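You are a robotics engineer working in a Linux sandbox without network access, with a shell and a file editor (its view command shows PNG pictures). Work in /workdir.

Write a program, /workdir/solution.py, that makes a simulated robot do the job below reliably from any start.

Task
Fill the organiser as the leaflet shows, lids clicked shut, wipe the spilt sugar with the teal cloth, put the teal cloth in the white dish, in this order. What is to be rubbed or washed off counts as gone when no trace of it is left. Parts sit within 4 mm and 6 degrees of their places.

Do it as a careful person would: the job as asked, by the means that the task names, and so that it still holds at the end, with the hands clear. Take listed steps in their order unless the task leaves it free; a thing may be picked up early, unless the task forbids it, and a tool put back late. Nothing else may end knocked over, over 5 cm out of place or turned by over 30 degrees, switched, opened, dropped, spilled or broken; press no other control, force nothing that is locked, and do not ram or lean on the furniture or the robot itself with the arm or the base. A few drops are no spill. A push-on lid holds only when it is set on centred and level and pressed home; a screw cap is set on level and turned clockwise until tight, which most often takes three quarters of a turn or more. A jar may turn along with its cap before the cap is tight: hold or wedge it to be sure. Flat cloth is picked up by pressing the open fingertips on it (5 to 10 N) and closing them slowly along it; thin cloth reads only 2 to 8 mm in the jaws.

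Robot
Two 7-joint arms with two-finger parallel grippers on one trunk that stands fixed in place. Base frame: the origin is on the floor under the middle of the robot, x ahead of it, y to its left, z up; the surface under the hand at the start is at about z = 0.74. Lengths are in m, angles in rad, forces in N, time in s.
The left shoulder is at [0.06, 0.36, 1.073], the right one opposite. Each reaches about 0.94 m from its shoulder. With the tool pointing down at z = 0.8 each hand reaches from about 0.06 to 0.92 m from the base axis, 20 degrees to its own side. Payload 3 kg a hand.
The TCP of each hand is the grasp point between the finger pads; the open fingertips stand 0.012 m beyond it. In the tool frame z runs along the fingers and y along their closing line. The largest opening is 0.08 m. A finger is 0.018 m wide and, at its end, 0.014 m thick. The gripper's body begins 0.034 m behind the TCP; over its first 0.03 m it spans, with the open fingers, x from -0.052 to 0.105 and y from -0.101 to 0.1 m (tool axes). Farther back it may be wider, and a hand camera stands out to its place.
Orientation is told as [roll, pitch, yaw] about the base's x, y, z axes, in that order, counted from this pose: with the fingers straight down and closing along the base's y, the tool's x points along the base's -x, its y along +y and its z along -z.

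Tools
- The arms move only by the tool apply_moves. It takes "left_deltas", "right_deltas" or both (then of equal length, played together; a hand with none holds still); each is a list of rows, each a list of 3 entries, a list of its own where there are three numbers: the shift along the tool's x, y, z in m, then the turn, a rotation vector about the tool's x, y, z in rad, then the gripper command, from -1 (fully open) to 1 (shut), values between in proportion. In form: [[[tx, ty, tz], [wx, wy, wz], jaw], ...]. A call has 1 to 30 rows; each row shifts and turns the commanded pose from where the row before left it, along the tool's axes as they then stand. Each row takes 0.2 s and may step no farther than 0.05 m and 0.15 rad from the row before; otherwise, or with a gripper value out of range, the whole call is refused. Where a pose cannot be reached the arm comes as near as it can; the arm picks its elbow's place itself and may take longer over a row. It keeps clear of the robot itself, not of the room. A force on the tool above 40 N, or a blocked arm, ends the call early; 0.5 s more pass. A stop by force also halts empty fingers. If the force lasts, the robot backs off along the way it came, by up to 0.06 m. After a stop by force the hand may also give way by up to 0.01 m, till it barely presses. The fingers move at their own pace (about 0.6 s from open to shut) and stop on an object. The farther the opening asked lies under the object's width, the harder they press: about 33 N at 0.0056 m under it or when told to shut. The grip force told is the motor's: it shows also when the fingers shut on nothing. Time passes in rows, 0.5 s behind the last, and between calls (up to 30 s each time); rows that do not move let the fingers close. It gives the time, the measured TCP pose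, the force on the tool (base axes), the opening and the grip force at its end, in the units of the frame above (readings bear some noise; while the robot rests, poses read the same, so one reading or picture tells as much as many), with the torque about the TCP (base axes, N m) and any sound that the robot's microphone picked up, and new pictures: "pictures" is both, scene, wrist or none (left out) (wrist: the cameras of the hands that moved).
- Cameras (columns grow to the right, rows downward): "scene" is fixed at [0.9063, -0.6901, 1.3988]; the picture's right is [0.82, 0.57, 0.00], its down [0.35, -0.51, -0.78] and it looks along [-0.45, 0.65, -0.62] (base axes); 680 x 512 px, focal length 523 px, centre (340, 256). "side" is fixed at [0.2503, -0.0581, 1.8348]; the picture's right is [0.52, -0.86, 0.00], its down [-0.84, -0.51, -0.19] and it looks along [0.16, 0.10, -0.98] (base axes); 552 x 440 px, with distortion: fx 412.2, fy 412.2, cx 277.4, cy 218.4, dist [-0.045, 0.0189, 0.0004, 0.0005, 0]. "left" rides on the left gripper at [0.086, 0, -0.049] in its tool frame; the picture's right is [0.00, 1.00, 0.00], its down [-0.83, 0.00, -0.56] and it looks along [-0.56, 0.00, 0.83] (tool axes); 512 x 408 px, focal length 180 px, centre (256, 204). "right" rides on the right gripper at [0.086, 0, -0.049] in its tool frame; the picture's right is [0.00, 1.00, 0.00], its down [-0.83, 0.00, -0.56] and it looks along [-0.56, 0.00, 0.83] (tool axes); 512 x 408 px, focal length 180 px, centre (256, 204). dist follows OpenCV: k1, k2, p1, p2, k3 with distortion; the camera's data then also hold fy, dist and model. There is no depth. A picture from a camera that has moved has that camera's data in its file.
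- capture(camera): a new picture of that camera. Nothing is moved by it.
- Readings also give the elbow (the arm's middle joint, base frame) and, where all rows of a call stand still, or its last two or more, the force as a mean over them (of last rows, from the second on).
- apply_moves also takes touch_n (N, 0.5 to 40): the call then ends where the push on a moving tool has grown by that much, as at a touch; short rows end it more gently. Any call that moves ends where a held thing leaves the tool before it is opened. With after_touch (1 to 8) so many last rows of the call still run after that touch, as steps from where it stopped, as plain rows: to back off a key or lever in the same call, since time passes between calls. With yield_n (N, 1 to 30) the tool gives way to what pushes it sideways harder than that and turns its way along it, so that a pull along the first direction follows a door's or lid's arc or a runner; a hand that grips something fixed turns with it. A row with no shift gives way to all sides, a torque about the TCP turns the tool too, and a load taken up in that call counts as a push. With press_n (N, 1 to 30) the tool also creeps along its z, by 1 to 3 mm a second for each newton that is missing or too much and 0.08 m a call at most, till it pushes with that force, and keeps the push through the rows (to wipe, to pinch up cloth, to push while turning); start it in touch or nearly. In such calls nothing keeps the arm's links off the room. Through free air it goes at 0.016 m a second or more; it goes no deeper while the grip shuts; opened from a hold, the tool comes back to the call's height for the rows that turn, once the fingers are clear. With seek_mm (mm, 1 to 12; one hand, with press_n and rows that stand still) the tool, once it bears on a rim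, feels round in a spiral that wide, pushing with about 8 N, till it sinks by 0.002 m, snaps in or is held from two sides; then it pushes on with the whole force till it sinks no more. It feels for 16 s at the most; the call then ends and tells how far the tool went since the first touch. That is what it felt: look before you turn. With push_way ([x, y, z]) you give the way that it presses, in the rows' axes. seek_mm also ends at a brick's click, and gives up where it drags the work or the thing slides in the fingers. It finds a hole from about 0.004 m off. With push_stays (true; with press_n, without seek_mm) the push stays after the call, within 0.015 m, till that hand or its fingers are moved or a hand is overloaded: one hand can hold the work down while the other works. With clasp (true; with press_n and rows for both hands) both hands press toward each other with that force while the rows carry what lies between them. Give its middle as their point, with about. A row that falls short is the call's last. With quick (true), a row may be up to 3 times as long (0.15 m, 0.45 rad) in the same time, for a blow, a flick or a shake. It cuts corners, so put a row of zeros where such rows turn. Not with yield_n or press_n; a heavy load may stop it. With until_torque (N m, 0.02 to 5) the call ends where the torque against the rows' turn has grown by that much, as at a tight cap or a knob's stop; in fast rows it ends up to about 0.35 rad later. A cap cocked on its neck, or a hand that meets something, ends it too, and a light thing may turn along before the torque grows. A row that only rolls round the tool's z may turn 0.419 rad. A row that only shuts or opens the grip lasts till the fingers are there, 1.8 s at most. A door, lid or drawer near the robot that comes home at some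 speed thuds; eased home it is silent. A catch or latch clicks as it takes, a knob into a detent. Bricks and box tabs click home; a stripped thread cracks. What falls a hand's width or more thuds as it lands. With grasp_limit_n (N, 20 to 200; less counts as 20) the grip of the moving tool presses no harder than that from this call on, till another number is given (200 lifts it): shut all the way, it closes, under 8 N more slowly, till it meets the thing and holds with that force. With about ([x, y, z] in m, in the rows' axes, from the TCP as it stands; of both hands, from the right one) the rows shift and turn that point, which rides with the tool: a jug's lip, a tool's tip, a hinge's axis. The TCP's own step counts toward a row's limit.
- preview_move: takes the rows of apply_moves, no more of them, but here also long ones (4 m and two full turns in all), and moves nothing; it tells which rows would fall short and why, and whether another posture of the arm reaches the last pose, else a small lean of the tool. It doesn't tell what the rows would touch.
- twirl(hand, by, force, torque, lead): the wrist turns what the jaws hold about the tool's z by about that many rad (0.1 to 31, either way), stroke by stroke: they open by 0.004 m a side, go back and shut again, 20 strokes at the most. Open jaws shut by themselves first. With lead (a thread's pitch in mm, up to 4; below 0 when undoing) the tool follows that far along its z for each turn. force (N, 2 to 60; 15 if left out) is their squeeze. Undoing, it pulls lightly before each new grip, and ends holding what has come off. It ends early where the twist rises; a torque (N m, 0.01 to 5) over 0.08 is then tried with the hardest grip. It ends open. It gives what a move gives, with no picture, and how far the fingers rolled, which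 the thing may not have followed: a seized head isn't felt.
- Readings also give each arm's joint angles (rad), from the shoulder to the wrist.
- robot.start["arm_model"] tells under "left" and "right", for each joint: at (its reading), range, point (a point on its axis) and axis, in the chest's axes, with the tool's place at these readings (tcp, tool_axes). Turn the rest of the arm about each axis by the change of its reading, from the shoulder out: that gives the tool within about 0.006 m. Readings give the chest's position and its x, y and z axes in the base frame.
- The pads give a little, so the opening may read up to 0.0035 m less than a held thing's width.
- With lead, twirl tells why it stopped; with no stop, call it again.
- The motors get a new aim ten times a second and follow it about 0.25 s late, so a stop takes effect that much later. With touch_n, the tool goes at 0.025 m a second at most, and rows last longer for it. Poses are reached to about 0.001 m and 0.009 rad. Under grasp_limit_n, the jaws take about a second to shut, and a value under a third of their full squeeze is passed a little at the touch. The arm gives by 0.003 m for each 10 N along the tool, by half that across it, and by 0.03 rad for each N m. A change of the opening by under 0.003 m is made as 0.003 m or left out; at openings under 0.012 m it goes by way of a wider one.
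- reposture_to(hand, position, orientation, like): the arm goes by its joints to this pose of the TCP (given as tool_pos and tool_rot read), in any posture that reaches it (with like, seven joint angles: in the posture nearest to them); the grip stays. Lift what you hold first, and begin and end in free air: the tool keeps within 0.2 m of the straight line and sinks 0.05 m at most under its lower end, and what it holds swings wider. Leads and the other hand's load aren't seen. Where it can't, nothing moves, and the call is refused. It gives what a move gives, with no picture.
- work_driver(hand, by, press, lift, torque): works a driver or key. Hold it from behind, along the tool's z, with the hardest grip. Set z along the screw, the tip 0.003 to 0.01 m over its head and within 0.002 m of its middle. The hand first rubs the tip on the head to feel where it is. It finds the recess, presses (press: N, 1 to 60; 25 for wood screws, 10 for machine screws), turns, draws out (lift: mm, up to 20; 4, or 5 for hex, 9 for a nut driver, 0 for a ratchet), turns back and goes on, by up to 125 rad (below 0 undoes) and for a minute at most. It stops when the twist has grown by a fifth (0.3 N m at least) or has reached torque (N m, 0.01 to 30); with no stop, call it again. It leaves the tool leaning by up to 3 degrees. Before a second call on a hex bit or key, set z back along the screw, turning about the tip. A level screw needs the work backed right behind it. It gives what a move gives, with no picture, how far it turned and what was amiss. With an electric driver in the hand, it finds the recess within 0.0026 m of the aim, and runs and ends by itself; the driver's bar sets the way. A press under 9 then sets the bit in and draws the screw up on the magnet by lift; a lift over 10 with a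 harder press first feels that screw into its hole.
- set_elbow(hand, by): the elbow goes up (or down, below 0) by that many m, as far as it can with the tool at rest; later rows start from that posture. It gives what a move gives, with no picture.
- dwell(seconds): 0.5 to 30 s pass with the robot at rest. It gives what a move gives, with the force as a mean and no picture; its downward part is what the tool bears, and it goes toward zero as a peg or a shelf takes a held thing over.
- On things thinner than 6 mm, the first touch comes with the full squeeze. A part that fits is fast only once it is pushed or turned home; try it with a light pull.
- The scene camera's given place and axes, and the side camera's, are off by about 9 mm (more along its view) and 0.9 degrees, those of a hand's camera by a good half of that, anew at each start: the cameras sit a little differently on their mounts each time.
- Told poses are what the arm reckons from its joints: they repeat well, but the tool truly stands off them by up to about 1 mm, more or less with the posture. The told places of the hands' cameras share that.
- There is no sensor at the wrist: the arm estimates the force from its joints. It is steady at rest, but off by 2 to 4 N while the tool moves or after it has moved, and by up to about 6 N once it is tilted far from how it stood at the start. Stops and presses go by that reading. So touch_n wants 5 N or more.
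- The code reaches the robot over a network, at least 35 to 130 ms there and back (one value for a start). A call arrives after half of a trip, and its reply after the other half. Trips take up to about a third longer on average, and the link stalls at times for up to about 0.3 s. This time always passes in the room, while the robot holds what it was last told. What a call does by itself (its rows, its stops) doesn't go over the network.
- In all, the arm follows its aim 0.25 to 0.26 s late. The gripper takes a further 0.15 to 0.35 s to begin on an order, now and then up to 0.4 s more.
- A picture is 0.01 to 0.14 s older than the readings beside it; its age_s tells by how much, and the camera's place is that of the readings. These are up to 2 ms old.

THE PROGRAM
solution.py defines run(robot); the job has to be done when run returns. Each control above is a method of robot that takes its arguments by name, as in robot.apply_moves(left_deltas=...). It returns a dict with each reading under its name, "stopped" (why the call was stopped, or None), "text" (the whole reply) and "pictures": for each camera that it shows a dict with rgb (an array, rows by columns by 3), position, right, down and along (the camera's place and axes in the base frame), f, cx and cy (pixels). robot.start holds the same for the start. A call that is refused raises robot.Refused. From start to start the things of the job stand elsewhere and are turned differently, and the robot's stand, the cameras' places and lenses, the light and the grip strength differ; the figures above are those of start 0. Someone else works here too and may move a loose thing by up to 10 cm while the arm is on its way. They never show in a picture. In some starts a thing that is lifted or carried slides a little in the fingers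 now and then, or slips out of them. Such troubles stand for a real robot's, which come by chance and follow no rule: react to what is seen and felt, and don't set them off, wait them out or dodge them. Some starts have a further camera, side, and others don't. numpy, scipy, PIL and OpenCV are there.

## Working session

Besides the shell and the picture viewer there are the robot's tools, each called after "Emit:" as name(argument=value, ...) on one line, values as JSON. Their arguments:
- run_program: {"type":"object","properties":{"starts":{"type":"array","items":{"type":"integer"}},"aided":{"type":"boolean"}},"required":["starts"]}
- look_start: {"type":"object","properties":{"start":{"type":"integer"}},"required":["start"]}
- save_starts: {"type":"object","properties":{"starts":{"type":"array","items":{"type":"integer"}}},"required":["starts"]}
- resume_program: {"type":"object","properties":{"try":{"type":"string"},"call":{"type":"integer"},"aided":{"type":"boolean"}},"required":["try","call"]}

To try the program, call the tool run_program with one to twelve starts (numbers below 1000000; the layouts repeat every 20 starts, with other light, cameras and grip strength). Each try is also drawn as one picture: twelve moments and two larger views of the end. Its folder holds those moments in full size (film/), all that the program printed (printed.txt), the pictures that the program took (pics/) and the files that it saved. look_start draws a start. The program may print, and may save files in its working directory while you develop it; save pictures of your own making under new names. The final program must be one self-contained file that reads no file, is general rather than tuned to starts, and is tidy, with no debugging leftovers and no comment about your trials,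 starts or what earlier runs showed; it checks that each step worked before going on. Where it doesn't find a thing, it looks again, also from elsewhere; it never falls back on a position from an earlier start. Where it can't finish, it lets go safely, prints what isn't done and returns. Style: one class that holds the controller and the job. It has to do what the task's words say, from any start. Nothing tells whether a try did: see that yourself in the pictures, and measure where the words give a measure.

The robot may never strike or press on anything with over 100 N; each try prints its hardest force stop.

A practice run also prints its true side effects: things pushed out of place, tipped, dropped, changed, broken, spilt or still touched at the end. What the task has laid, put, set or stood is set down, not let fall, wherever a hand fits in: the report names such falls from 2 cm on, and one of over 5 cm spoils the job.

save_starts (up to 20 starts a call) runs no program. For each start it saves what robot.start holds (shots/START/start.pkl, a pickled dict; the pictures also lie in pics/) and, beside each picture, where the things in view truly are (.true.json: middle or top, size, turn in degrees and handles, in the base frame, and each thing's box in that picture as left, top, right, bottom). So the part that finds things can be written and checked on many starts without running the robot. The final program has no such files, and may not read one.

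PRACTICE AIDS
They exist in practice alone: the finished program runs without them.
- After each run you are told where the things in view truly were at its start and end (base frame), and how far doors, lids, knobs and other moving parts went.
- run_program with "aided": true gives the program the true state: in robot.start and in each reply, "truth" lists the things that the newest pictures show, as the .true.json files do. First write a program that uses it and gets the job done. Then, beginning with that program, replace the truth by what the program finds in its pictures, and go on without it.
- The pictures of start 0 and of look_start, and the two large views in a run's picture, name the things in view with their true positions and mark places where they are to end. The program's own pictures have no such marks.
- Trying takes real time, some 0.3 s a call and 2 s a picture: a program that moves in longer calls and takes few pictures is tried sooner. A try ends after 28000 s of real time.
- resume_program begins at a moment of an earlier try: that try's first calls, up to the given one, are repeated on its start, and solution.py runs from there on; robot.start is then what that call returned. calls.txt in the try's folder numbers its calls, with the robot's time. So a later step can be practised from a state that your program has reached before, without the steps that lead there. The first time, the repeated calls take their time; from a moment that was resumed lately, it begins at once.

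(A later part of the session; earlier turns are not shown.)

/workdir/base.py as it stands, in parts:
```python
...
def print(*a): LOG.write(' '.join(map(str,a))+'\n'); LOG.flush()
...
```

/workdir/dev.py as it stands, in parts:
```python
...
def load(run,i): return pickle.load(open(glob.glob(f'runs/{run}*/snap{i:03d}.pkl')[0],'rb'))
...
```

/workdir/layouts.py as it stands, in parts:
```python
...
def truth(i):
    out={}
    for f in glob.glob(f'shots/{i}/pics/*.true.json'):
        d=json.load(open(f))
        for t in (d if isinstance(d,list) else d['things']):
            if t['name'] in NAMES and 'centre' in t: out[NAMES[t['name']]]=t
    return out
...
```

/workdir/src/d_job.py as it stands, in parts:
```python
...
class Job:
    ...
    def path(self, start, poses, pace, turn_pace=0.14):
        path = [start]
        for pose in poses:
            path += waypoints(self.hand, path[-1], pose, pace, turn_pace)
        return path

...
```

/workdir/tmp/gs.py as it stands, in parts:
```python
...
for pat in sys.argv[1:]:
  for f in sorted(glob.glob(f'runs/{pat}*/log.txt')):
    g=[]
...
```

Emit:
run_program(starts=[100,101,102,103,104,105,106,107])

```text
start 100: the program ran to its end; ended at 518 s after 295 calls; force stops 0; side effects: none; picture: runs/037_start100/film.png
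truly, at the start (base frame, m): tissue holder middle [0.395, 0.191, 0.755], turned 170.0 degrees; tissue pack middle [0.327, 0.037, 0.763], turned 86.0 degrees; peach flask middle [0.59, -0.14, 0.8], turned -136.0 degrees; soy sauce cruet middle [0.375, -0.175, 0.783], turned -163.0 degrees; vinegar cruet middle [0.395, -0.026, 0.783], turned -53.0 degrees; toothpick pot middle [0.398, -0.328, 0.77], turned -118.0 degrees; tissue cover middle [0.623, 0.268, 0.762], turned 151.0 degrees; toothpick cap middle [0.302, -0.17, 0.752], turned -11.0 degrees; teal cloth middle [0.378, 0.341, 0.745], its own corners [[0.324, 0.393, 0.741], [0.322, 0.387, 0.744], [0.321, 0.385, 0.746], [0.329, 0.391, 0.749]], 28% lying open; spilt sugar middle [0.395, 0.0, 0.74], turned 90.0 degrees; white dish top [0.542, -0.348, 0.743], turned 88.0 degrees; white dish middle [0.542, -0.348, 0.748], turned -92.0 degrees; leaflet middle [0.855, -0.086, 0.873], turned -95.0 degrees
truly, at the end (base frame, m): tissue holder middle [0.605, 0.068, 0.761], turned 90.0 degrees; tissue pack middle [0.604, 0.068, 0.773], turned 91.0 degrees; peach flask middle [0.604, -0.053, 0.806], turned -136.0 degrees; soy sauce cruet middle [0.529, 0.103, 0.789], turned -163.0 degrees; vinegar cruet middle [0.53, 0.024, 0.789], turned -53.0 degrees; toothpick pot middle [0.53, -0.053, 0.777], turned -77.0 degrees; tissue cover middle [0.605, 0.068, 0.784], turned 90.0 degrees; toothpick cap middle [0.53, -0.053, 0.802], turned -33.0 degrees; teal cloth middle [0.534, -0.352, 0.764], its own corners [[0.53, -0.301, 0.745], [0.519, -0.3, 0.748], [0.519, -0.295, 0.749], [0.523, -0.294, 0.75]], 17% lying open; spilt sugar middle [0.395, 0.0, 0.74], turned 90.0 degrees; white dish top [0.542, -0.348, 0.743], turned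 88.0 degrees; brush comb middle [0.46, -0.815, 0.751], turned -90.0 degrees

start 101: the program ran to its end; ended at 702 s after 373 calls; force stops 0; side effects: none; picture: runs/037_start101/film.png
truly, at the start (base frame, m): tissue holder middle [0.741, 0.265, 0.755], turned -33.0 degrees; tissue pack middle [0.517, -0.146, 0.763], turned 110.0 degrees; peach flask middle [0.517, 0.07, 0.8], turned 98.0 degrees; soy sauce cruet middle [0.468, -0.514, 0.783], turned 83.0 degrees; vinegar cruet middle [0.635, -0.26, 0.783], turned 96.0 degrees; toothpick pot middle [0.541, -0.404, 0.77], turned -152.0 degrees; tissue cover middle [0.616, 0.125, 0.762], turned -94.0 degrees; toothpick cap middle [0.439, -0.162, 0.752], turned 25.0 degrees; teal cloth middle [0.478, 0.241, 0.745], its own corners [[0.424, 0.293, 0.741], [0.421, 0.287, 0.744], [0.421, 0.286, 0.746], [0.429, 0.291, 0.749]], 28% lying open; spilt sugar middle [0.495, -0.1, 0.74], turned 90.0 degrees; white dish top [0.678, -0.415, 0.743], turned 87.0 degrees; white dish middle [0.678, -0.415, 0.748], turned -93.0 degrees
truly, at the end (base frame, m): tissue holder middle [0.705, -0.032, 0.761], turned -90.0 degrees; tissue pack middle [0.705, -0.032, 0.773], turned 91.0 degrees; peach flask middle [0.705, -0.153, 0.806], turned 98.0 degrees; soy sauce cruet middle [0.63, 0.003, 0.789], turned 81.0 degrees; vinegar cruet middle [0.63, -0.076, 0.789], turned 109.0 degrees; toothpick pot middle [0.63, -0.153, 0.777], turned 146.0 degrees; tissue cover middle [0.705, -0.032, 0.784], turned -90.0 degrees; toothpick cap middle [0.63, -0.153, 0.802], turned -6.0 degrees; teal cloth middle [0.668, -0.414, 0.764], its own corners [[0.62, -0.432, 0.745], [0.614, -0.423, 0.745], [0.609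, -0.422, 0.75], [0.612, -0.416, 0.752]], 18% lying open; spilt sugar middle [0.495, -0.1, 0.74], turned 90.0 degrees; white dish top [0.678, -0.415, 0.743], turned 87.0 degrees

start 102: the program ran to its end; ended at 642 s after 334 calls; force stops 0; side effects: none; picture: runs/037_start102/film.png
truly, at the start (base frame, m): tissue holder middle [0.64, 0.115, 0.755], turned 34.0 degrees; tissue pack middle [0.371, 0.12, 0.763], turned 153.0 degrees; peach flask middle [0.344, -0.2, 0.8], turned -155.0 degrees; soy sauce cruet middle [0.457, 0.003, 0.783], turned 124.0 degrees; vinegar cruet middle [0.491, 0.1, 0.783], turned -107.0 degrees; toothpick pot middle [0.341, -0.409, 0.77], turned -1.0 degrees; tissue cover middle [0.656, 0.284, 0.762], turned 81.0 degrees; toothpick cap middle [0.685, -0.112, 0.752], turned -82.0 degrees; teal cloth middle [0.378, 0.241, 0.745], its own corners [[0.324, 0.293, 0.741], [0.321, 0.287, 0.744], [0.321, 0.286, 0.746], [0.329, 0.291, 0.749]], 28% lying open; spilt sugar middle [0.395, -0.1, 0.74], turned 90.0 degrees; white dish top [0.522, -0.409, 0.743], turned 136.0 degrees; white dish middle [0.522, -0.409, 0.748], turned -44.0 degrees; leaflet middle [0.851, -0.134, 0.873], turned -94.0 degrees
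truly, at the end (base frame, m): tissue holder middle [0.605, -0.033, 0.761], turned 90.0 degrees; tissue pack middle [0.605, -0.033, 0.773], turned 90.0 degrees; peach flask middle [0.604, -0.153, 0.806], turned -155.0 degrees; soy sauce cruet middle [0.53, 0.003, 0.789], turned 124.0 degrees; vinegar cruet middle [0.53, -0.074, 0.789], turned -107.0 degrees; toothpick pot middle [0.531, -0.153, 0.777], turned -101.0 degrees; tissue cover middle [0.605, -0.033, 0.784], turned 90.0 degrees; toothpick cap middle [0.531, -0.153, 0.802], turned 78.0 degrees; teal cloth middle [0.522, -0.413, 0.754], its own corners [[0.529, -0.482, 0.745], [0.532, -0.478, 0.748], [0.533, -0.478, 0.75], [0.519, -0.479, 0.754]], 25% lying open; spilt sugar middle [0.395, -0.1, 0.74], turned 90.0 degrees; white dish top [0.522, -0.409, 0.743], turned 136.0 degrees; white dish middle [0.522, -0.409, 0.748], turned -44.0 degrees

start 103: the program ran to its end; ended at 508 s after 291 calls; force stops 0; side effects: none; picture: runs/037_start103/film.png
truly, at the start (base frame, m): tissue holder middle [0.577, 0.107, 0.755], turned 6.0 degrees; tissue pack middle [0.395, 0.049, 0.763], turned -65.0 degrees; peach flask middle [0.408, -0.137, 0.8], turned -153.0 degrees; soy sauce cruet middle [0.54, -0.263, 0.783], turned 137.0 degrees; vinegar cruet middle [0.435, -0.273, 0.783], turned -103.0 degrees; toothpick pot middle [0.303, -0.349, 0.77], turned 57.0 degrees; tissue cover middle [0.579, 0.211, 0.762], turned -165.0 degrees; toothpick cap middle [0.316, -0.253, 0.752], turned -118.0 degrees; teal cloth middle [0.328, 0.241, 0.745], its own corners [[0.274, 0.293, 0.741], [0.271, 0.287, 0.744], [0.271, 0.286, 0.746], [0.279, 0.291, 0.749]], 28% lying open; spilt sugar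 middle [0.345, -0.1, 0.74], turned 90.0 degrees; white dish top [0.48, -0.416, 0.743], turned 81.0 degrees; white dish middle [0.48, -0.416, 0.748], turned -99.0 degrees
truly, at the end (base frame, m): tissue holder middle [0.555, -0.032, 0.761], turned 90.0 degrees; tissue pack middle [0.554, -0.032, 0.773], turned -90.0 degrees; peach flask middle [0.554, -0.154, 0.806], turned -153.0 degrees; soy sauce cruet middle [0.48, 0.003, 0.789], turned 137.0 degrees; vinegar cruet middle [0.48, -0.074, 0.789], turned -92.0 degrees; toothpick pot middle [0.481, -0.154, 0.777], turned 177.0 degrees; tissue cover middle [0.555, -0.032, 0.784], turned -89.0 degrees; toothpick cap middle [0.481, -0.154, 0.802], turned -128.0 degrees; teal cloth middle [0.481, -0.415, 0.765], its own corners [[0.437, -0.377, 0.745], [0.434, -0.382, 0.748], [0.434, -0.375, 0.754], [0.441, -0.374, 0.758]], 16% lying open; spilt sugar middle [0.345, -0.1, 0.74], turned 90.0 degrees; white dish top [0.48, -0.416, 0.743], turned 81.0 degrees; white dish middle [0.48, -0.416, 0.748], turned -99.0 degrees

start 104: the program ran to its end; ended at 551 s after 297 calls; force stops 0; side effects: none; picture: runs/037_start104/film.png
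truly, at the start (base frame, m): tissue holder middle [0.764, 0.077, 0.755], turned 94.0 degrees; tissue pack middle [0.463, 0.064, 0.763], turned 30.0 degrees; peach flask middle [0.456, -0.143, 0.8], turned 171.0 degrees; soy sauce cruet middle [0.428, -0.304, 0.783], turned -5.0 degrees; vinegar cruet middle [0.437, -0.059, 0.783], turned -16.0 degrees; toothpick pot middle [0.479, -0.47, 0.77], turned -23.0 degrees; tissue cover middle [0.634, 0.262, 0.762], turned -8.0 degrees; toothpick cap middle [0.552, -0.329, 0.752], turned -21.0 degrees; teal cloth middle [0.428, 0.241, 0.745], its own corners [[0.374, 0.293, 0.741], [0.371, 0.287, 0.744], [0.371, 0.286, 0.746], [0.379, 0.291, 0.749]], 28% lying open; spilt sugar middle [0.445, -0.1, 0.74], turned 90.0 degrees; white dish top [0.708, -0.378, 0.743], turned 84.0 degrees; white dish middle [0.708, -0.378, 0.748], turned -96.0 degrees; leaflet middle [0.913, -0.065, 0.873], turned -89.0 degrees
truly, at the end (base frame, m): tissue holder middle [0.654, -0.032, 0.761], turned 90.0 degrees; tissue pack middle [0.654, -0.031, 0.773], turned 90.0 degrees; peach flask middle [0.654, -0.152, 0.806], turned 171.0 degrees; soy sauce cruet middle [0.58, 0.004, 0.789], turned -5.0 degrees; vinegar cruet middle [0.58, -0.075, 0.789], turned -16.0 degrees; toothpick pot middle [0.581, -0.153, 0.777], turned 57.0 degrees; tissue cover middle [0.654, -0.032, 0.784], turned -90.0 degrees; toothpick cap middle [0.581, -0.152, 0.803], turned 49.0 degrees; teal cloth middle [0.701, -0.38, 0.766], its own corners [[0.647, -0.385, 0.745], [0.646, -0.388, 0.747], [0.644, -0.391, 0.75], [0.648, -0.384, 0.752]], 14% lying open; spilt sugar middle [0.445, -0.1, 0.74], turned 90.0 degrees

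start 105: the program ran to its end; ended at 508 s after 284 calls; force stops 0; side effects: none; picture: runs/037_start105/film.png
truly, at the start (base frame, m): tissue holder middle [0.828, 0.364, 0.755], turned -167.0 degrees; tissue pack middle [0.63, 0.187, 0.763], turned -105.0 degrees; peach flask middle [0.773, 0.214, 0.8], turned -60.0 degrees; soy sauce cruet middle [0.482, -0.012, 0.783], turned 171.0 degrees; vinegar cruet middle [0.524, -0.111, 0.783], turned -88.0 degrees; toothpick pot middle [0.732, -0.37, 0.77], turned 47.0 degrees; tissue cover middle [0.463, 0.114, 0.762], turned 90.0 degrees; toothpick cap middle [0.452, -0.17, 0.752], turned -152.0 degrees; teal cloth middle [0.528, 0.341, 0.745], its own corners [[0.474, 0.393, 0.741], [0.471, 0.387, 0.744], [0.471, 0.386, 0.746], [0.479, 0.391, 0.749]], 28% lying open; spilt sugar middle [0.545, 0.0, 0.74], turned 90.0 degrees; white dish top [0.669, -0.199, 0.743], turned -98.0 degrees; white dish middle [0.669, -0.199, 0.748], turned 82.0 degrees
truly, at the end (base frame, m): tissue holder middle [0.755, 0.067, 0.761], turned -90.0 degrees; tissue pack middle [0.755, 0.067, 0.773], turned -91.0 degrees; peach flask middle [0.754, -0.053, 0.806], turned -60.0 degrees; soy sauce cruet middle [0.68, 0.103, 0.789], turned 171.0 degrees; vinegar cruet middle [0.681, 0.025, 0.789], turned -88.0 degrees; toothpick pot middle [0.681, -0.053, 0.777], turned -3.0 degrees; tissue cover middle [0.755, 0.067, 0.784], turned 90.0 degrees; toothpick cap middle [0.681, -0.053, 0.802], turned 178.0 degrees; teal cloth middle [0.675, -0.2, 0.758], its own corners [[0.696, -0.138, 0.745], [0.671, -0.138, 0.747], [0.669, -0.137, 0.75], [0.674, -0.142, 0.753]], 21% lying open; spilt sugar middle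 [0.545, 0.0, 0.74], turned 90.0 degrees; white dish top [0.669, -0.199, 0.743], turned -98.0 degrees

start 106: the program ran to its end; ended at 546 s after 289 calls; force stops 0; side effects: none; picture: runs/037_start106/film.png
truly, at the start (base frame, m): tissue holder middle [0.8, 0.067, 0.755], turned -28.0 degrees; tissue pack middle [0.579, -0.055, 0.763], turned 26.0 degrees; peach flask middle [0.553, -0.427, 0.8], turned -62.0 degrees; soy sauce cruet middle [0.6, 0.029, 0.783], turned 105.0 degrees; vinegar cruet middle [0.59, -0.349, 0.783], turned -105.0 degrees; toothpick pot middle [0.495, -0.555, 0.77], turned -143.0 degrees; tissue cover middle [0.65, 0.162, 0.762], turned -87.0 degrees; toothpick cap middle [0.53, -0.147, 0.752], turned 131.0 degrees; teal cloth middle [0.528, 0.191, 0.745], its own corners [[0.474, 0.243, 0.741], [0.471, 0.237, 0.744], [0.471, 0.236, 0.746], [0.479, 0.241, 0.749]], 28% lying open; spilt sugar middle [0.545, -0.15, 0.74], turned 90.0 degrees; white dish top [0.762, -0.44, 0.743], turned 79.0 degrees; white dish middle [0.762, -0.44, 0.748], turned -101.0 degrees
truly, at the end (base frame, m): tissue holder middle [0.755, -0.081, 0.761], turned -90.0 degrees; tissue pack middle [0.755, -0.081, 0.773], turned 90.0 degrees; peach flask middle [0.755, -0.202, 0.806], turned -62.0 degrees; soy sauce cruet middle [0.681, -0.047, 0.789], turned 105.0 degrees; vinegar cruet middle [0.679, -0.125, 0.789], turned -85.0 degrees; toothpick pot middle [0.681, -0.203, 0.777], turned -173.0 degrees; tissue cover middle [0.755, -0.081, 0.784], turned -90.0 degrees; toothpick cap middle [0.681, -0.203, 0.802], turned 173.0 degrees; teal cloth middle [0.761, -0.44, 0.753], its own corners [[0.69, -0.421, 0.746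], [0.694, -0.432, 0.748], [0.694, -0.433, 0.75], [0.699, -0.428, 0.753]], 26% lying open; spilt sugar middle [0.545, -0.15, 0.74], turned 90.0 degrees; white dish top [0.762, -0.44, 0.743], turned 79.0 degrees

start 107: the program ran to its end; ended at 564 s after 319 calls; force stops 0; side effects: none; picture: runs/037_start107/film.png
truly, at the start (base frame, m): tissue holder middle [0.741, 0.188, 0.755], turned -73.0 degrees; tissue pack middle [0.475, 0.114, 0.763], turned 113.0 degrees; peach flask middle [0.55, -0.016, 0.8], turned 125.0 degrees; soy sauce cruet middle [0.459, -0.067, 0.783], turned 76.0 degrees; vinegar cruet middle [0.454, -0.17, 0.783], turned 115.0 degrees; toothpick pot middle [0.487, -0.335, 0.77], turned 22.0 degrees; tissue cover middle [0.619, 0.18, 0.762], turned -113.0 degrees; toothpick cap middle [0.445, 0.004, 0.752], turned -28.0 degrees; teal cloth middle [0.478, 0.291, 0.745], its own corners [[0.424, 0.343, 0.741], [0.422, 0.337, 0.744], [0.421, 0.335, 0.746], [0.429, 0.341, 0.749]], 28% lying open; spilt sugar middle [0.495, -0.05, 0.74], turned 90.0 degrees; white dish top [0.648, -0.296, 0.743], turned -89.0 degrees; white dish middle [0.648, -0.296, 0.748], turned 91.0 degrees
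truly, at the end (base frame, m): tissue holder middle [0.705, 0.017, 0.761], turned -90.0 degrees; tissue pack middle [0.704, 0.018, 0.773], turned 89.0 degrees; peach flask middle [0.704, -0.102, 0.806], turned 125.0 degrees; soy sauce cruet middle [0.629, 0.054, 0.789], turned 76.0 degrees; vinegar cruet middle [0.629, -0.026, 0.789], turned 115.0 degrees; toothpick pot middle [0.631, -0.104, 0.777], turned 74.0 degrees; tissue cover middle [0.705, 0.017, 0.784], turned -90.0 degrees; toothpick cap middle [0.631, -0.104, 0.802], turned 2.0 degrees; teal cloth middle [0.633, -0.29, 0.763], its own corners [[0.599, -0.325, 0.745], [0.58, -0.304, 0.745], [0.573, -0.3, 0.749], [0.572, -0.289, 0.758]], 20% lying open; spilt sugar middle [0.495, -0.05, 0.74], turned 90.0 degrees; white dish top [0.648, -0.296, 0.743], turned -89.0 degrees
```

```bash
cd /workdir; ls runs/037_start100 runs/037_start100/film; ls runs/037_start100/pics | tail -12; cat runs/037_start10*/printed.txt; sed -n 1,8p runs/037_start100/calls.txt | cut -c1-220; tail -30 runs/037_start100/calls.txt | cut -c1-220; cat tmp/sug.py
```

```text
runs/037_start100:
calls.txt
film
film.png
pics
printed.txt
solution.py

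runs/037_start100/film:
00_0s.png
01_31s.png
02_51s.png
03_79s.png
04_116s.png
05_152s.png
06_178s.png
07_230s.png
08_287s.png
09_358s.png
10_426s.png
11_518s.png
311_right.json
311_right.png
313_right.json
313_right.png
317_right.json
317_right.png
319_right.json
319_right.png
327_right.json
327_right.png
334_right.json
334_right.png
1 4.5 s apply_moves
2 9.5 s apply_moves
3 13.9 s apply_moves
4 14.0 s capture
5 17.3 s apply_moves
6 17.4 s capture
7 20.3 s apply_moves
8 20.4 s capture
266 466.3 s apply_moves
267 471.2 s apply_moves
268 471.2 s capture
269 474.6 s apply_moves
270 474.7 s capture
271 477.8 s apply_moves
272 477.9 s capture
273 481.3 s apply_moves
274 481.4 s capture
275 481.8 s preview_move
276 481.9 s preview_move
277 485.5 s apply_moves
278 485.6 s capture
279 486.9 s apply_moves
280 487.0 s capture
281 492.3 s apply_moves
282 497.9 s apply_moves
283 499.4 s apply_moves
284 499.6 s preview_move
285 499.7 s preview_move
286 499.8 s preview_move
287 502.0 s apply_moves
288 502.1 s capture
289 502.4 s preview_move
290 504.6 s apply_moves
291 509.1 s apply_moves
292 510.3 s apply_moves
293 512.7 s apply_moves
294 512.8 s capture
295 518.0 s apply_moves
exec(open('rp.py').read())
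import re
tiles=[]
for run in sys.argv[1:]:
    R=Run(run.replace('_','_start')); L=open(R.dir+'/log.txt').read().split('\n'); pics=[]
    for i,l in enumerate(L):
        if l.strip().startswith('sugar'): pics.append(int([m[1] for x in L[:i] if (m:=re.search(r'pic (\d+)',x))][-1]))
    c=R.scene0['tray'][:3,3]-(0.175,0.025,0); row=[]
    for p in (pics[0]-1,pics[-1]-1,pics[-1]):
        v=R.view(p); g,px=plan_view(v,c,0.22,TABLE,0.001); im=sample(v.image,px)
        row.append(np.uint8(np.clip((im[...,2]/(im[...,0]+10)-0.1)*500,0,255)))
    tiles.append(np.vstack(row))
cv2.imwrite('tmp/a.png',np.hstack(tiles))
```

View /workdir/runs/037_start100/film.png

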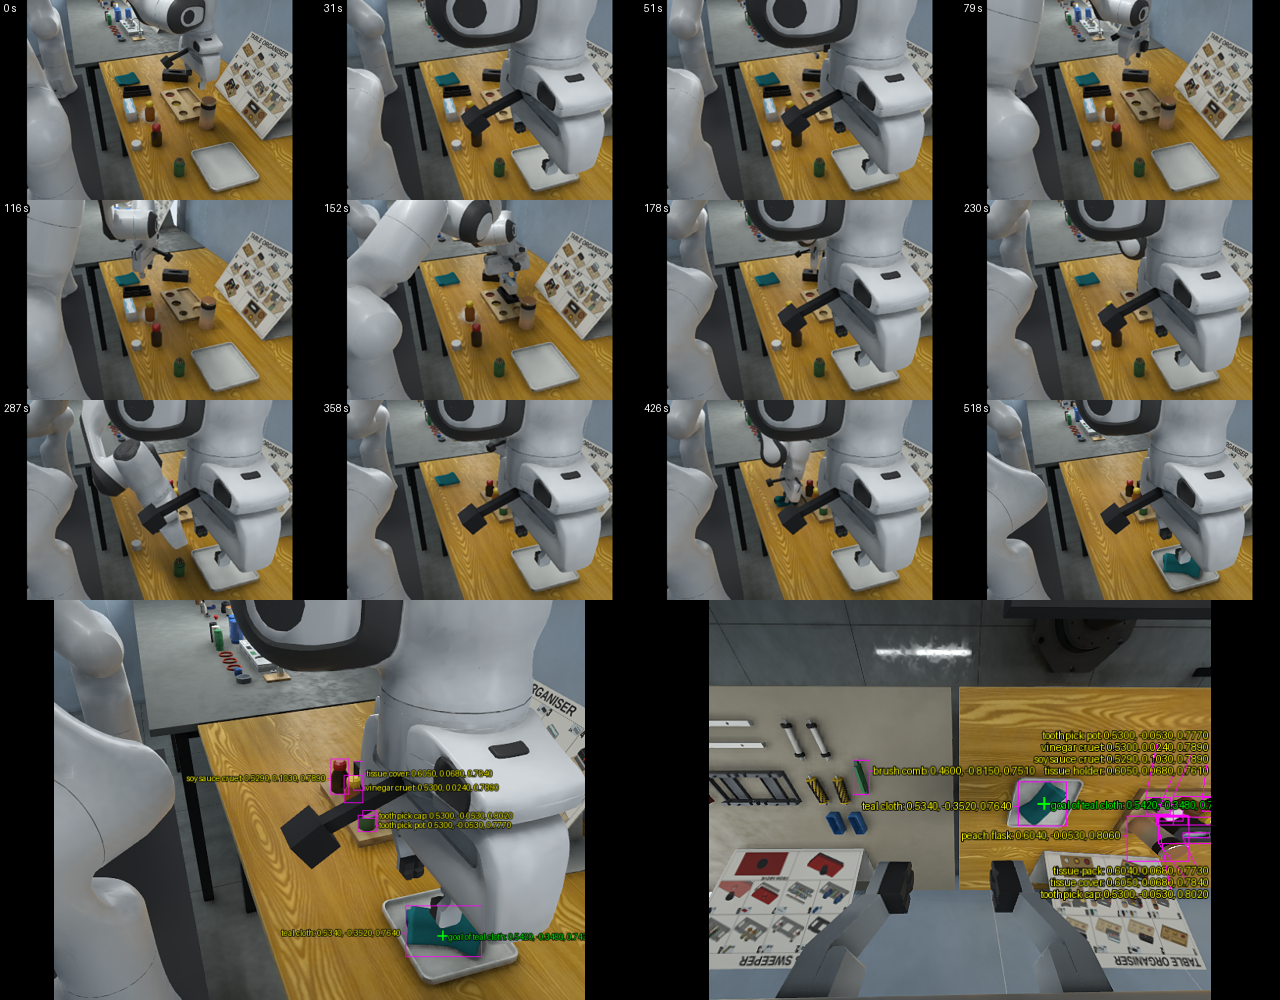

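```bash
cd /workdir; cat runs/037_start100/pics/311_right.json; echo; ls runs/037_start100/pics/*.png | wc -l; ls runs/037_start100/pics/*.png | tail -22 | xargs -n1 basename | tr '\n' ' '; cat layouts.py | head -30
```

```text
{"position": [0.3737, -0.4042, 1.0606], "right": [-0.3236, 0.9462, 0.0014], "down": [0.808, 0.2755, 0.5209], "along": [0.4926, 0.1697, -0.8536], "f": 180.3, "cx": 256.0, "cy": 204.0, "age_s": 0.044}
87
249_left.png 251_left.png 253_left.png 255_left.png 258_left.png 260_left.png 262_left.png 266_left.png 268_left.png 284_left.png 287_left.png 290_left.png 295_left.png 302_left.png 306_right.png 308_right.png 311_right.png 313_right.png 317_right.png 319_right.png 327_right.png 334_right.png import json,numpy as np,glob
NAMES={'tissue holder':'holder','tissue pack':'pack','tissue cover':'cover','peach flask':'flask','soy sauce cruet':'soy','vinegar cruet':'vinegar','toothpick pot':'pot','toothpick cap':'cap','teal cloth':'cloth','white dish':'dish','leaflet':'leaflet','spilt sugar':'sugar'}
def truth(i):
    out={}
    for f in glob.glob(f'shots/{i}/pics/*.true.json'):
        d=json.load(open(f))
        for t in (d if isinstance(d,list) else d['things']):
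            if t['name'] in NAMES and 'centre' in t: out[NAMES[t['name']]]=t
    return out
if __name__=='__main__':
    for i in range(20):
        T=truth(i)
        print(i,' '.join('%s(%.2f,%.2f)'%(n,*T[n]['centre'][:2]) if n in T else n+'?' for n in ['sugar','holder','pack','cover','flask','soy','vinegar','pot','cap','dish','leaflet']))
```

```bash
cd /workdir; cat > tmp/sugf.py <<'E'
# sugf.py RUNPAT : before/after enhanced top views of the sugar's place, from pics/ only
import sys,glob,json,re,numpy as np,cv2
sys.path.insert(0,'.')
from layouts import truth
rows=[]
def top(f,c,half=0.10,res=0.001):
    j=json.load(open(f[:-4]+'.json')); im=cv2.imread(f)[...,::-1].astype(np.float32)
    a=np.arange(-half,half,res); X,Y=np.meshgrid(c[0]-a,c[1]-a,indexing='ij')
    P=np.stack([X,Y,np.full_like(X,0.74)],-1)-j['position']; z=P@j['along']
    u=(P@j['right'])/z*j['f']+j['cx']; v=(P@j['down'])/z*j['f']+j['cy']
    o=cv2.remap(im,np.float32(u),np.float32(v),cv2.INTER_LINEAR)
    r=o[...,2]/(o[...,0]+10); m=np.median(r[60:140,60:140][o[60:140,60:140,0]>30]) if (o[60:140,60:140,0]>30).any() else .2
    return np.uint8(np.clip((r-min(m,.4)+0.12)*500,0,255))
for pat in sys.argv[1:]:
  for d in sorted(glob.glob(f'runs/{pat}*')):
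    s=int(d.split('start')[1]); c=np.array(truth(s%20)['sugar']['centre'])
    F=sorted(glob.glob(d+'/pics/*.png'),key=lambda f:int(f.split('/')[-1].split('_')[0])); F=[f for f in F if 'left' in f or 'right' in f]
    pos=np.array([json.load(open(f[:-4]+'.json'))['position'] for f in F])
    near=(np.linalg.norm(pos[:,:2]-c[:2],axis=1)<0.16)
    trip=[i for i in range(len(F)-2) if near[i:i+3].all() and np.ptp(pos[i:i+3,2])<0.004 and 0.95<pos[i,2]<1.01 and i>len(F)//2]
    i=trip[-1]
    k=trip[0]
    before=min(range(max(0,k-11),k-4),key=lambda n:np.linalg.norm(pos[n]-c))
    print(d,[F[t].split('/')[-1] for t in trip],F[before].split('/')[-1])
    col=np.vstack([top(F[n],c) for n in (before,i,i+1,i+2)])
    cv2.putText(col,str(s),(2,14),0,0.5,255,1); rows.append(col)
cv2.imwrite('tmp/a.png',np.hstack(rows))
E
python tmp/sugf.py 037
```

```text
Traceback (most recent call last):
  File "/workdir/tmp/sugf.py", line 21, in <module>
    i=trip[-1]
      ~~~~^^^^
IndexError: list index out of range
```

View /workdir/tmp/a.png

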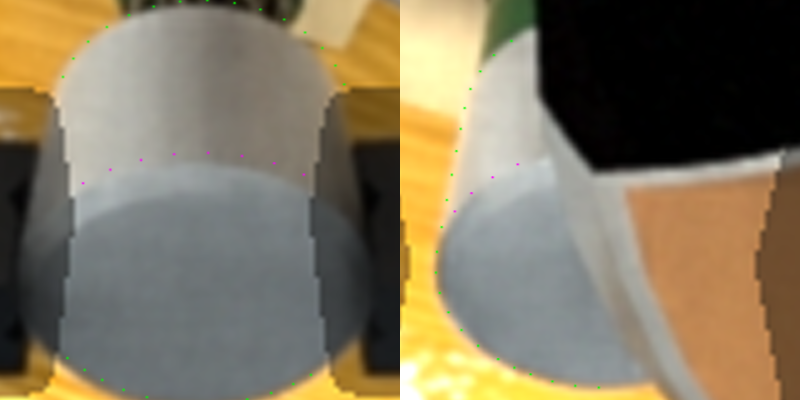

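```bash
cd /workdir; for f in 266_left 268_left 284_left 287_left 290_left 295_left 302_left; do echo $f $(cut -c1-50 runs/037_start100/pics/$f.json); done; sed -i 's/0.95<pos\[i,2\]<1.01/0.92<pos[i,2]<1.03/; s/axis=1)<0.16)/axis=1)<0.24)/; s/pos\[i:i+3,2\])<0.004/pos[i:i+3,2])<0.04/' tmp/sugf.py; python tmp/sugf.py 037
```

```text
266_left {"position": [0.3169, 0.3344, 0.9657], "right": [-
268_left {"position": [0.3158, 0.3349, 0.8972], "right": [-
284_left {"position": [0.3827, -0.0472, 0.9801], "right": [
287_left {"position": [0.4362, 0.0018, 0.9632], "right": [0
290_left {"position": [0.3833, 0.0514, 0.9802], "right": [0
295_left {"position": [0.4789, -0.2769, 0.881], "right": [0
302_left {"position": [0.4775, -0.276, 0.9127], "right": [0
runs/037_start100 ['242_left.png', '284_left.png'] 191_left.png
runs/037_start101 ['330_left.png', '332_left.png', '335_left.png', '337_left.png', '371_left.png', '374_left.png'] 297_right.png
runs/037_start102 ['252_right.png', '255_right.png', '257_right.png', '259_right.png', '297_left.png', '300_left.png'] 216_right.png
runs/037_start103 ['243_left.png', '284_left.png', '287_left.png'] 189_right.png
runs/037_start104 ['247_right.png', '249_right.png', '252_right.png', '254_right.png', '289_left.png', '293_left.png'] 195_right.png
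runs/037_start105 ['263_left.png', '265_left.png', '267_left.png', '269_left.png', '303_left.png'] 228_right.png
runs/037_start106 ['270_right.png', '272_right.png', '274_right.png', '276_right.png', '310_right.png'] 226_right.png
runs/037_start107 ['269_right.png', '271_right.png', '273_right.png', '276_right.png', '312_left.png', '315_left.png'] 243_right.png
```

```bash
cd /workdir; python - <<'E'
s=open('tmp/sugf.py').read()
import re
a=s.index("    trip=["); b=s.index("    i=trip[-1]")
s=s[:a]+"    D=lambda a,b:np.linalg.norm(pos[a]-pos[b])\n    trip=[i for i in range(len(F)-2) if near[i:i+3].all() and abs(D(i,i+2)-0.1)<0.006 and abs(D(i,i+1)-0.074)<0.006 and abs(D(i+1,i+2)-0.074)<0.006]\n"+s[b:]
s=s.replace("range(max(0,k-11),k-4),key=lambda n:np.linalg.norm(pos[n]-c))","range(max(0,k-9),k-6),key=lambda n:np.linalg.norm(pos[n]-c))")
open('tmp/sugf.py','w').write(s)
E
python tmp/sugf.py 037
```

```text
runs/037_start100 ['284_left.png'] 253_left.png
runs/037_start101 ['371_left.png'] 341_left.png
runs/037_start102 ['297_left.png'] 261_right.png
runs/037_start103 ['284_left.png'] 253_left.png
runs/037_start104 ['289_left.png'] 256_right.png
runs/037_start105 ['303_left.png'] 273_left.png
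runs/037_start106 ['310_right.png'] 278_right.png
runs/037_start107 ['312_left.png'] 278_right.png
```

View /workdir/tmp/a.png

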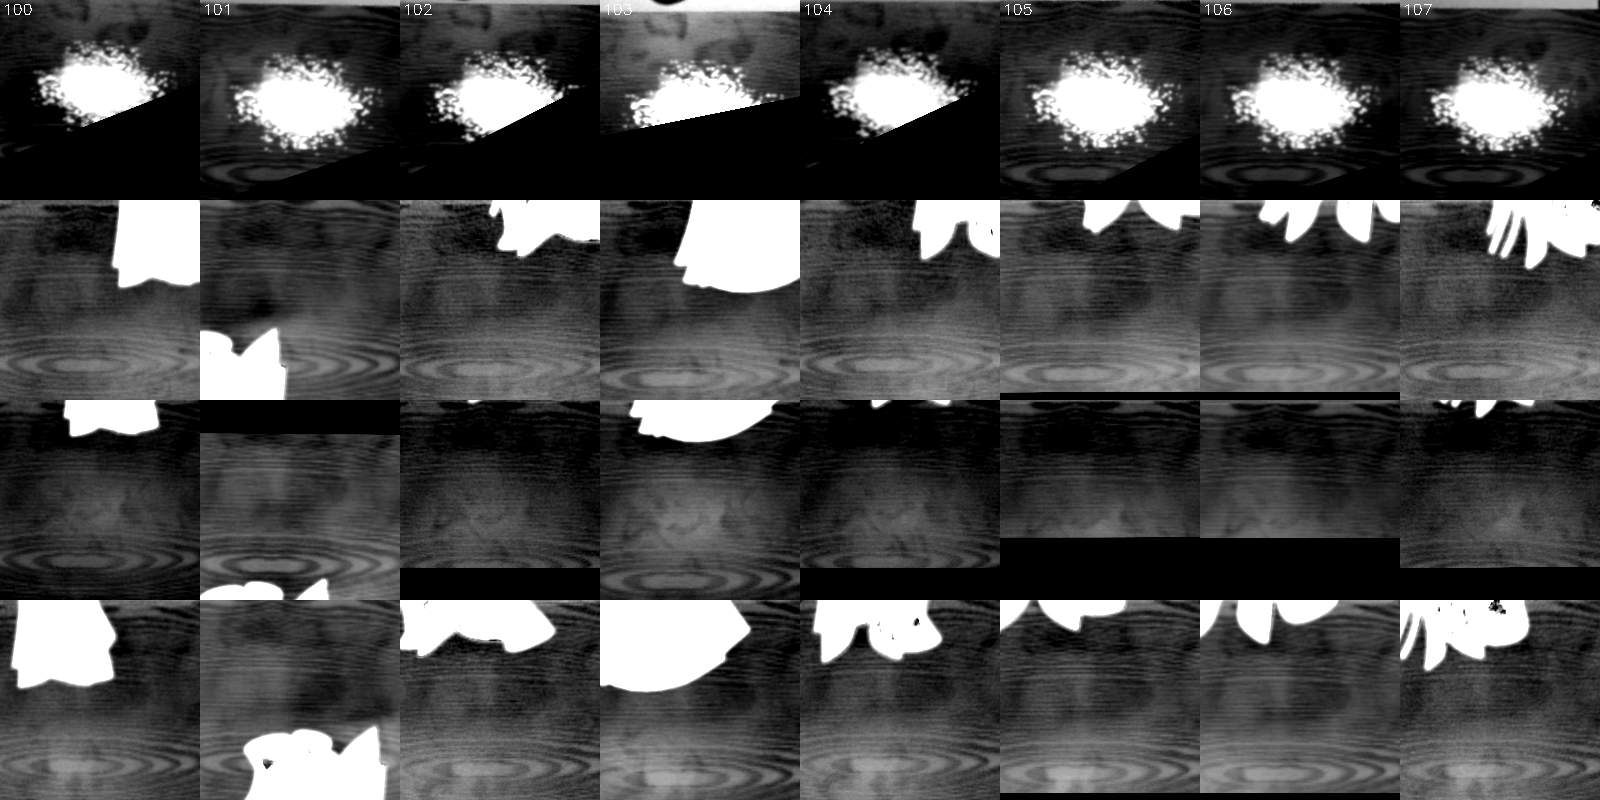

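```bash
cd /workdir; grep -H "dwell\|reposture" runs/037_start*/calls.txt; cut -d' ' -f4- runs/037_start*/calls.txt | sort | uniq -c
```

```text
runs/037_start101/calls.txt:142 259.1 s dwell
runs/037_start101/calls.txt:154 300.5 s reposture_to
runs/037_start101/calls.txt:175 349.6 s dwell
runs/037_start101/calls.txt:215 414.7 s dwell
runs/037_start102/calls.txt:167 309.3 s reposture_to
runs/037_start102/calls.txt:207 384.1 s reposture_to
runs/037_start102/calls.txt:313 603.9 s reposture_to
runs/037_start103/calls.txt:32 76.7 s reposture_to
runs/037_start104/calls.txt:297 551.4 s reposture_to
runs/037_start105/calls.txt:78 174.6 s reposture_to
runs/037_start107/calls.txt:175 292.0 s dwell
runs/037_start107/calls.txt:187 332.8 s reposture_to
runs/037_start107/calls.txt:297 517.5 s reposture_to
   1334 apply_moves
    694 capture
      4 dwell
    441 preview_move
      9 reposture_to
```

Emit:
run_program(starts=[108,109,110,111,112,113])

```text
start 108: the program ran to its end; ended at 614 s after 308 calls; force stops 0; side effects: none; picture: runs/038_start108/film.png
truly, at the start (base frame, m): tissue holder middle [0.701, 0.21, 0.755], turned 34.0 degrees; tissue pack middle [0.438, 0.121, 0.763], turned 105.0 degrees; peach flask middle [0.355, -0.231, 0.8], turned 113.0 degrees; soy sauce cruet middle [0.429, -0.009, 0.783], turned 26.0 degrees; vinegar cruet middle [0.349, 0.036, 0.783], turned 153.0 degrees; toothpick pot middle [0.351, -0.079, 0.77], turned -152.0 degrees; tissue cover middle [0.549, 0.29, 0.762], turned -97.0 degrees; toothpick cap middle [0.505, -0.331, 0.752], turned 131.0 degrees; teal cloth middle [0.378, 0.291, 0.745], its own corners [[0.324, 0.343, 0.741], [0.321, 0.337, 0.744], [0.321, 0.336, 0.746], [0.329, 0.341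, 0.749]], 28% lying open; spilt sugar middle [0.395, -0.05, 0.74], turned 90.0 degrees; white dish top [0.631, -0.247, 0.743], turned 90.0 degrees; white dish middle [0.631, -0.247, 0.748], turned -90.0 degrees; leaflet middle [0.841, -0.087, 0.873], turned -92.0 degrees
truly, at the end (base frame, m): tissue holder middle [0.605, 0.017, 0.761], turned 90.0 degrees; tissue pack middle [0.604, 0.017, 0.773], turned 90.0 degrees; peach flask middle [0.605, -0.102, 0.806], turned 113.0 degrees; soy sauce cruet middle [0.53, 0.054, 0.789], turned 26.0 degrees; vinegar cruet middle [0.529, -0.025, 0.789], turned 153.0 degrees; toothpick pot middle [0.531, -0.102, 0.777], turned -172.0 degrees; tissue cover middle [0.605, 0.017, 0.784], turned -90.0 degrees; toothpick cap middle [0.531, -0.102, 0.802], turned -107.0 degrees; teal cloth middle [0.637, -0.249, 0.753], its own corners [[0.691, -0.302, 0.745], [0.688, -0.292, 0.748], [0.688, -0.292, 0.75], [0.677, -0.295, 0.752]], 25% lying open; spilt sugar middle [0.395, -0.05, 0.74], turned 90.0 degrees; white dish top [0.631, -0.247, 0.743], turned 90.0 degrees

start 109: the program ran to its end; ended at 659 s after 357 calls; force stops 0; side effects: none; picture: runs/038_start109/film.png
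truly, at the start (base frame, m): tissue holder middle [0.732, 0.208, 0.755], turned -133.0 degrees; tissue pack middle [0.465, 0.015, 0.763], turned 128.0 degrees; peach flask middle [0.53, -0.129, 0.8], turned -145.0 degrees; soy sauce cruet middle [0.562, -0.038, 0.783], turned -123.0 degrees; vinegar cruet middle [0.525, -0.415, 0.783], turned -44.0 degrees; toothpick pot middle [0.509, -0.312, 0.77], turned -90.0 degrees; tissue cover middle [0.606, 0.231, 0.762], turned -88.0 degrees; toothpick cap middle [0.427, -0.222, 0.752], turned -36.0 degrees; teal cloth middle [0.478, 0.291, 0.745], its own corners [[0.424, 0.343, 0.741], [0.421, 0.337, 0.744], [0.421, 0.336, 0.746], [0.429, 0.341, 0.749]], 28% lying open; spilt sugar middle [0.495, -0.05, 0.74], turned 90.0 degrees; white dish top [0.697, -0.312, 0.743], turned -148.0 degrees; white dish middle [0.697, -0.312, 0.748], turned 32.0 degrees
truly, at the end (base frame, m): tissue holder middle [0.705, 0.019, 0.761], turned -90.0 degrees; tissue pack middle [0.706, 0.02, 0.773], turned 90.0 degrees; peach flask middle [0.704, -0.102, 0.806], turned -145.0 degrees; soy sauce cruet middle [0.629, 0.054, 0.789], turned -123.0 degrees; vinegar cruet middle [0.63, -0.025, 0.789], turned -14.0 degrees; toothpick pot middle [0.631, -0.103, 0.777], turned 169.0 degrees; tissue cover middle [0.705, 0.019, 0.784], turned -90.0 degrees; toothpick cap middle [0.631, -0.103, 0.802], turned 24.0 degrees; teal cloth middle [0.694, -0.312, 0.761], its own corners [[0.639, -0.31, 0.745], [0.637, -0.312, 0.748], [0.633, -0.306, 0.755], [0.638, -0.298, 0.753]], 19% lying open; white dish top [0.697, -0.312, 0.743], turned -148.0 degrees

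start 110: the program ran to its end; ended at 540 s after 280 calls; force stops 0; side effects: none; picture: runs/038_start110/film.png
truly, at the start (base frame, m): tissue holder middle [0.592, 0.345, 0.755], turned 142.0 degrees; tissue pack middle [0.332, 0.044, 0.763], turned -24.0 degrees; peach flask middle [0.416, -0.165, 0.8], turned 97.0 degrees; soy sauce cruet middle [0.501, -0.121, 0.783], turned 150.0 degrees; vinegar cruet middle [0.262, -0.046, 0.783], turned 57.0 degrees; toothpick pot middle [0.297, -0.13, 0.77], turned 87.0 degrees; tissue cover middle [0.396, 0.184, 0.762], turned -76.0 degrees; toothpick cap middle [0.317, -0.324, 0.752], turned -111.0 degrees; teal cloth middle [0.328, 0.341, 0.745], its own corners [[0.274, 0.393, 0.741], [0.272, 0.387, 0.744], [0.271, 0.385, 0.746], [0.279, 0.391, 0.749]], 28% lying open; spilt sugar middle [0.345, 0.0, 0.74], turned 90.0 degrees; white dish top [0.473, -0.367, 0.743], turned -10.0 degrees; leaflet middle [0.701, -0.001, 0.873], turned -96.0 degrees; white dish middle [0.473, -0.367, 0.748], turned 170.0 degrees
truly, at the end (base frame, m): tissue holder middle [0.554, 0.068, 0.761], turned 89.0 degrees; tissue pack middle [0.554, 0.068, 0.773], turned 90.0 degrees; peach flask middle [0.554, -0.052, 0.806], turned 96.0 degrees; soy sauce cruet middle [0.48, 0.102, 0.789], turned 151.0 degrees; vinegar cruet middle [0.48, 0.024, 0.789], turned 57.0 degrees; toothpick pot middle [0.481, -0.052, 0.777], turned 76.0 degrees; tissue cover middle [0.554, 0.068, 0.784], turned -91.0 degrees; toothpick cap middle [0.481, -0.052, 0.802], turned 8.0 degrees; teal cloth middle [0.467, -0.37, 0.755], its own corners [[0.452, -0.437, 0.745], [0.454, -0.432, 0.748], [0.456, -0.434, 0.75], [0.45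, -0.427, 0.752]], 24% lying open; spilt sugar middle [0.345, 0.0, 0.74], turned 90.0 degrees; white dish top [0.473, -0.367, 0.743], turned -10.0 degrees; brush comb middle [0.41, -0.815, 0.751], turned -90.0 degrees; white dish middle [0.473, -0.367, 0.748], turned 170.0 degrees

start 111: the program ran to its end; ended at 841 s after 329 calls; force stops 0; side effects: none; picture: runs/038_start111/film.png
truly, at the start (base frame, m): tissue holder middle [0.731, 0.144, 0.755], turned 47.0 degrees; tissue pack middle [0.462, 0.071, 0.763], turned 108.0 degrees; peach flask middle [0.536, -0.178, 0.8], turned -124.0 degrees; soy sauce cruet middle [0.568, -0.001, 0.783], turned 53.0 degrees; vinegar cruet middle [0.632, -0.231, 0.783], turned -63.0 degrees; toothpick pot middle [0.482, -0.328, 0.77], turned 79.0 degrees; tissue cover middle [0.681, 0.339, 0.762], turned -69.0 degrees; toothpick cap middle [0.41, -0.2, 0.752], turned -45.0 degrees; teal cloth middle [0.478, 0.241, 0.745], its own corners [[0.424, 0.293, 0.741], [0.422, 0.287, 0.744], [0.421, 0.285, 0.746], [0.429, 0.291, 0.749]], 28% lying open; spilt sugar middle [0.495, -0.1, 0.74], turned 90.0 degrees; white dish top [0.663, -0.462, 0.743], turned 98.0 degrees; white dish middle [0.663, -0.462, 0.748], turned -82.0 degrees
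truly, at the end (base frame, m): tissue holder middle [0.705, -0.031, 0.761], turned 90.0 degrees; tissue pack middle [0.706, -0.032, 0.773], turned 90.0 degrees; peach flask middle [0.536, -0.178, 0.8], turned -124.0 degrees; soy sauce cruet middle [0.568, -0.001, 0.783], turned 53.0 degrees; vinegar cruet middle [0.632, -0.231, 0.783], turned -63.0 degrees; toothpick pot middle [0.482, -0.328, 0.77], turned 79.0 degrees; tissue cover middle [0.815, -0.035, 0.771], turned 162.0 degrees; toothpick cap middle [0.41, -0.2, 0.752], turned -45.0 degrees; teal cloth middle [0.478, 0.241, 0.745], its own corners [[0.424, 0.293, 0.741], [0.422, 0.287, 0.744], [0.421, 0.285, 0.746], [0.429, 0.291, 0.749]], 28% lying open; spilt sugar middle [0.495, -0.1, 0.74], turned 90.0 degrees; white dish top [0.663, -0.462, 0.743], turned 98.0 degrees
Stopped: the cover would not go into its place.
Not done: fit the cover.
Not done: fit the flask.
Not done: fit the soy.
Not done: fit the vinegar.
Not done: fit the pot.
Not done: fit the cap.
Not done: wipe up the sugar.
Not done: put the cloth in the dish.

start 112: the program ran to its end; ended at 509 s after 283 calls; force stops 0; side effects: none; picture: runs/038_start112/film.png
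truly, at the start (base frame, m): tissue holder middle [0.792, 0.26, 0.755], turned 92.0 degrees; tissue pack middle [0.459, 0.079, 0.763], turned -76.0 degrees; peach flask middle [0.467, -0.044, 0.8], turned -146.0 degrees; soy sauce cruet middle [0.695, -0.164, 0.783], turned -39.0 degrees; vinegar cruet middle [0.397, -0.195, 0.783], turned -135.0 degrees; toothpick pot middle [0.559, -0.138, 0.77], turned 20.0 degrees; tissue cover middle [0.589, 0.34, 0.762], turned -78.0 degrees; toothpick cap middle [0.473, -0.182, 0.752], turned -87.0 degrees; teal cloth middle [0.428, 0.341, 0.745], its own corners [[0.374, 0.393, 0.741], [0.371, 0.387, 0.744], [0.371, 0.386, 0.746], [0.379, 0.391, 0.749]], 28% lying open; spilt sugar middle [0.445, 0.0, 0.74], turned 90.0 degrees; white dish top [0.519, -0.341, 0.743], turned 103.0 degrees; white dish middle [0.519, -0.341, 0.748], turned -77.0 degrees; leaflet middle [0.901, -0.035, 0.873], turned -92.0 degrees
truly, at the end (base frame, m): tissue holder middle [0.655, 0.068, 0.761], turned 90.0 degrees; tissue pack middle [0.655, 0.068, 0.773], turned -90.0 degrees; peach flask middle [0.655, -0.053, 0.806], turned -145.0 degrees; soy sauce cruet middle [0.581, 0.104, 0.789], turned -39.0 degrees; vinegar cruet middle [0.58, 0.025, 0.789], turned -135.0 degrees; toothpick pot middle [0.581, -0.052, 0.777], turned 21.0 degrees; tissue cover middle [0.655, 0.068, 0.784], turned -90.0 degrees; toothpick cap middle [0.581, -0.052, 0.802], turned -116.0 degrees; teal cloth middle [0.529, -0.35, 0.757], its own corners [[0.559, -0.293, 0.745], [0.553, -0.291, 0.747], [0.55, -0.288, 0.749], [0.554, -0.292, 0.752]], 23% lying open; spilt sugar middle [0.445, 0.0, 0.74], turned 90.0 degrees; white dish top [0.519, -0.341, 0.743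], turned 103.0 degrees

start 113: the program ran to its end; ended at 498 s after 292 calls; force stops 0; side effects: none; picture: runs/038_start113/film.png
truly, at the start (base frame, m): tissue holder middle [0.654, 0.168, 0.755], turned -107.0 degrees; tissue pack middle [0.615, 0.019, 0.763], turned -95.0 degrees; peach flask middle [0.464, -0.128, 0.8], turned -168.0 degrees; soy sauce cruet middle [0.52, -0.303, 0.783], turned -135.0 degrees; vinegar cruet middle [0.536, -0.034, 0.783], turned -143.0 degrees; toothpick pot middle [0.562, -0.448, 0.77], turned 0.0 degrees; tissue cover middle [0.523, 0.128, 0.762], turned 1.0 degrees; toothpick cap middle [0.714, -0.184, 0.752], turned -156.0 degrees; teal cloth middle [0.528, 0.291, 0.745], its own corners [[0.474, 0.343, 0.741], [0.471, 0.337, 0.744], [0.471, 0.336, 0.746], [0.479, 0.341, 0.749]], 28% lying open; spilt sugar middle [0.545, -0.05, 0.74], turned 90.0 degrees; white dish top [0.716, -0.381, 0.743], turned 68.0 degrees; white dish middle [0.716, -0.381, 0.748], turned -112.0 degrees
truly, at the end (base frame, m): tissue holder middle [0.755, 0.018, 0.761], turned -90.0 degrees; tissue pack middle [0.756, 0.019, 0.773], turned -90.0 degrees; peach flask middle [0.753, -0.103, 0.806], turned -168.0 degrees; soy sauce cruet middle [0.68, 0.054, 0.789], turned -135.0 degrees; vinegar cruet middle [0.679, -0.024, 0.789], turned -142.0 degrees; toothpick pot middle [0.68, -0.102, 0.777], turned 80.0 degrees; tissue cover middle [0.755, 0.018, 0.784], turned 90.0 degrees; toothpick cap middle [0.68, -0.102, 0.802], turned 164.0 degrees; teal cloth middle [0.706, -0.383, 0.767], its own corners [[0.66, -0.388, 0.745], [0.65, -0.37, 0.745], [0.647, -0.374, 0.749], [0.651, -0.37, 0.75]], 16%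 lying open; spilt sugar middle [0.545, -0.05, 0.74], turned 90.0 degrees; white dish top [0.716, -0.381, 0.743], turned 68.0 degrees
```

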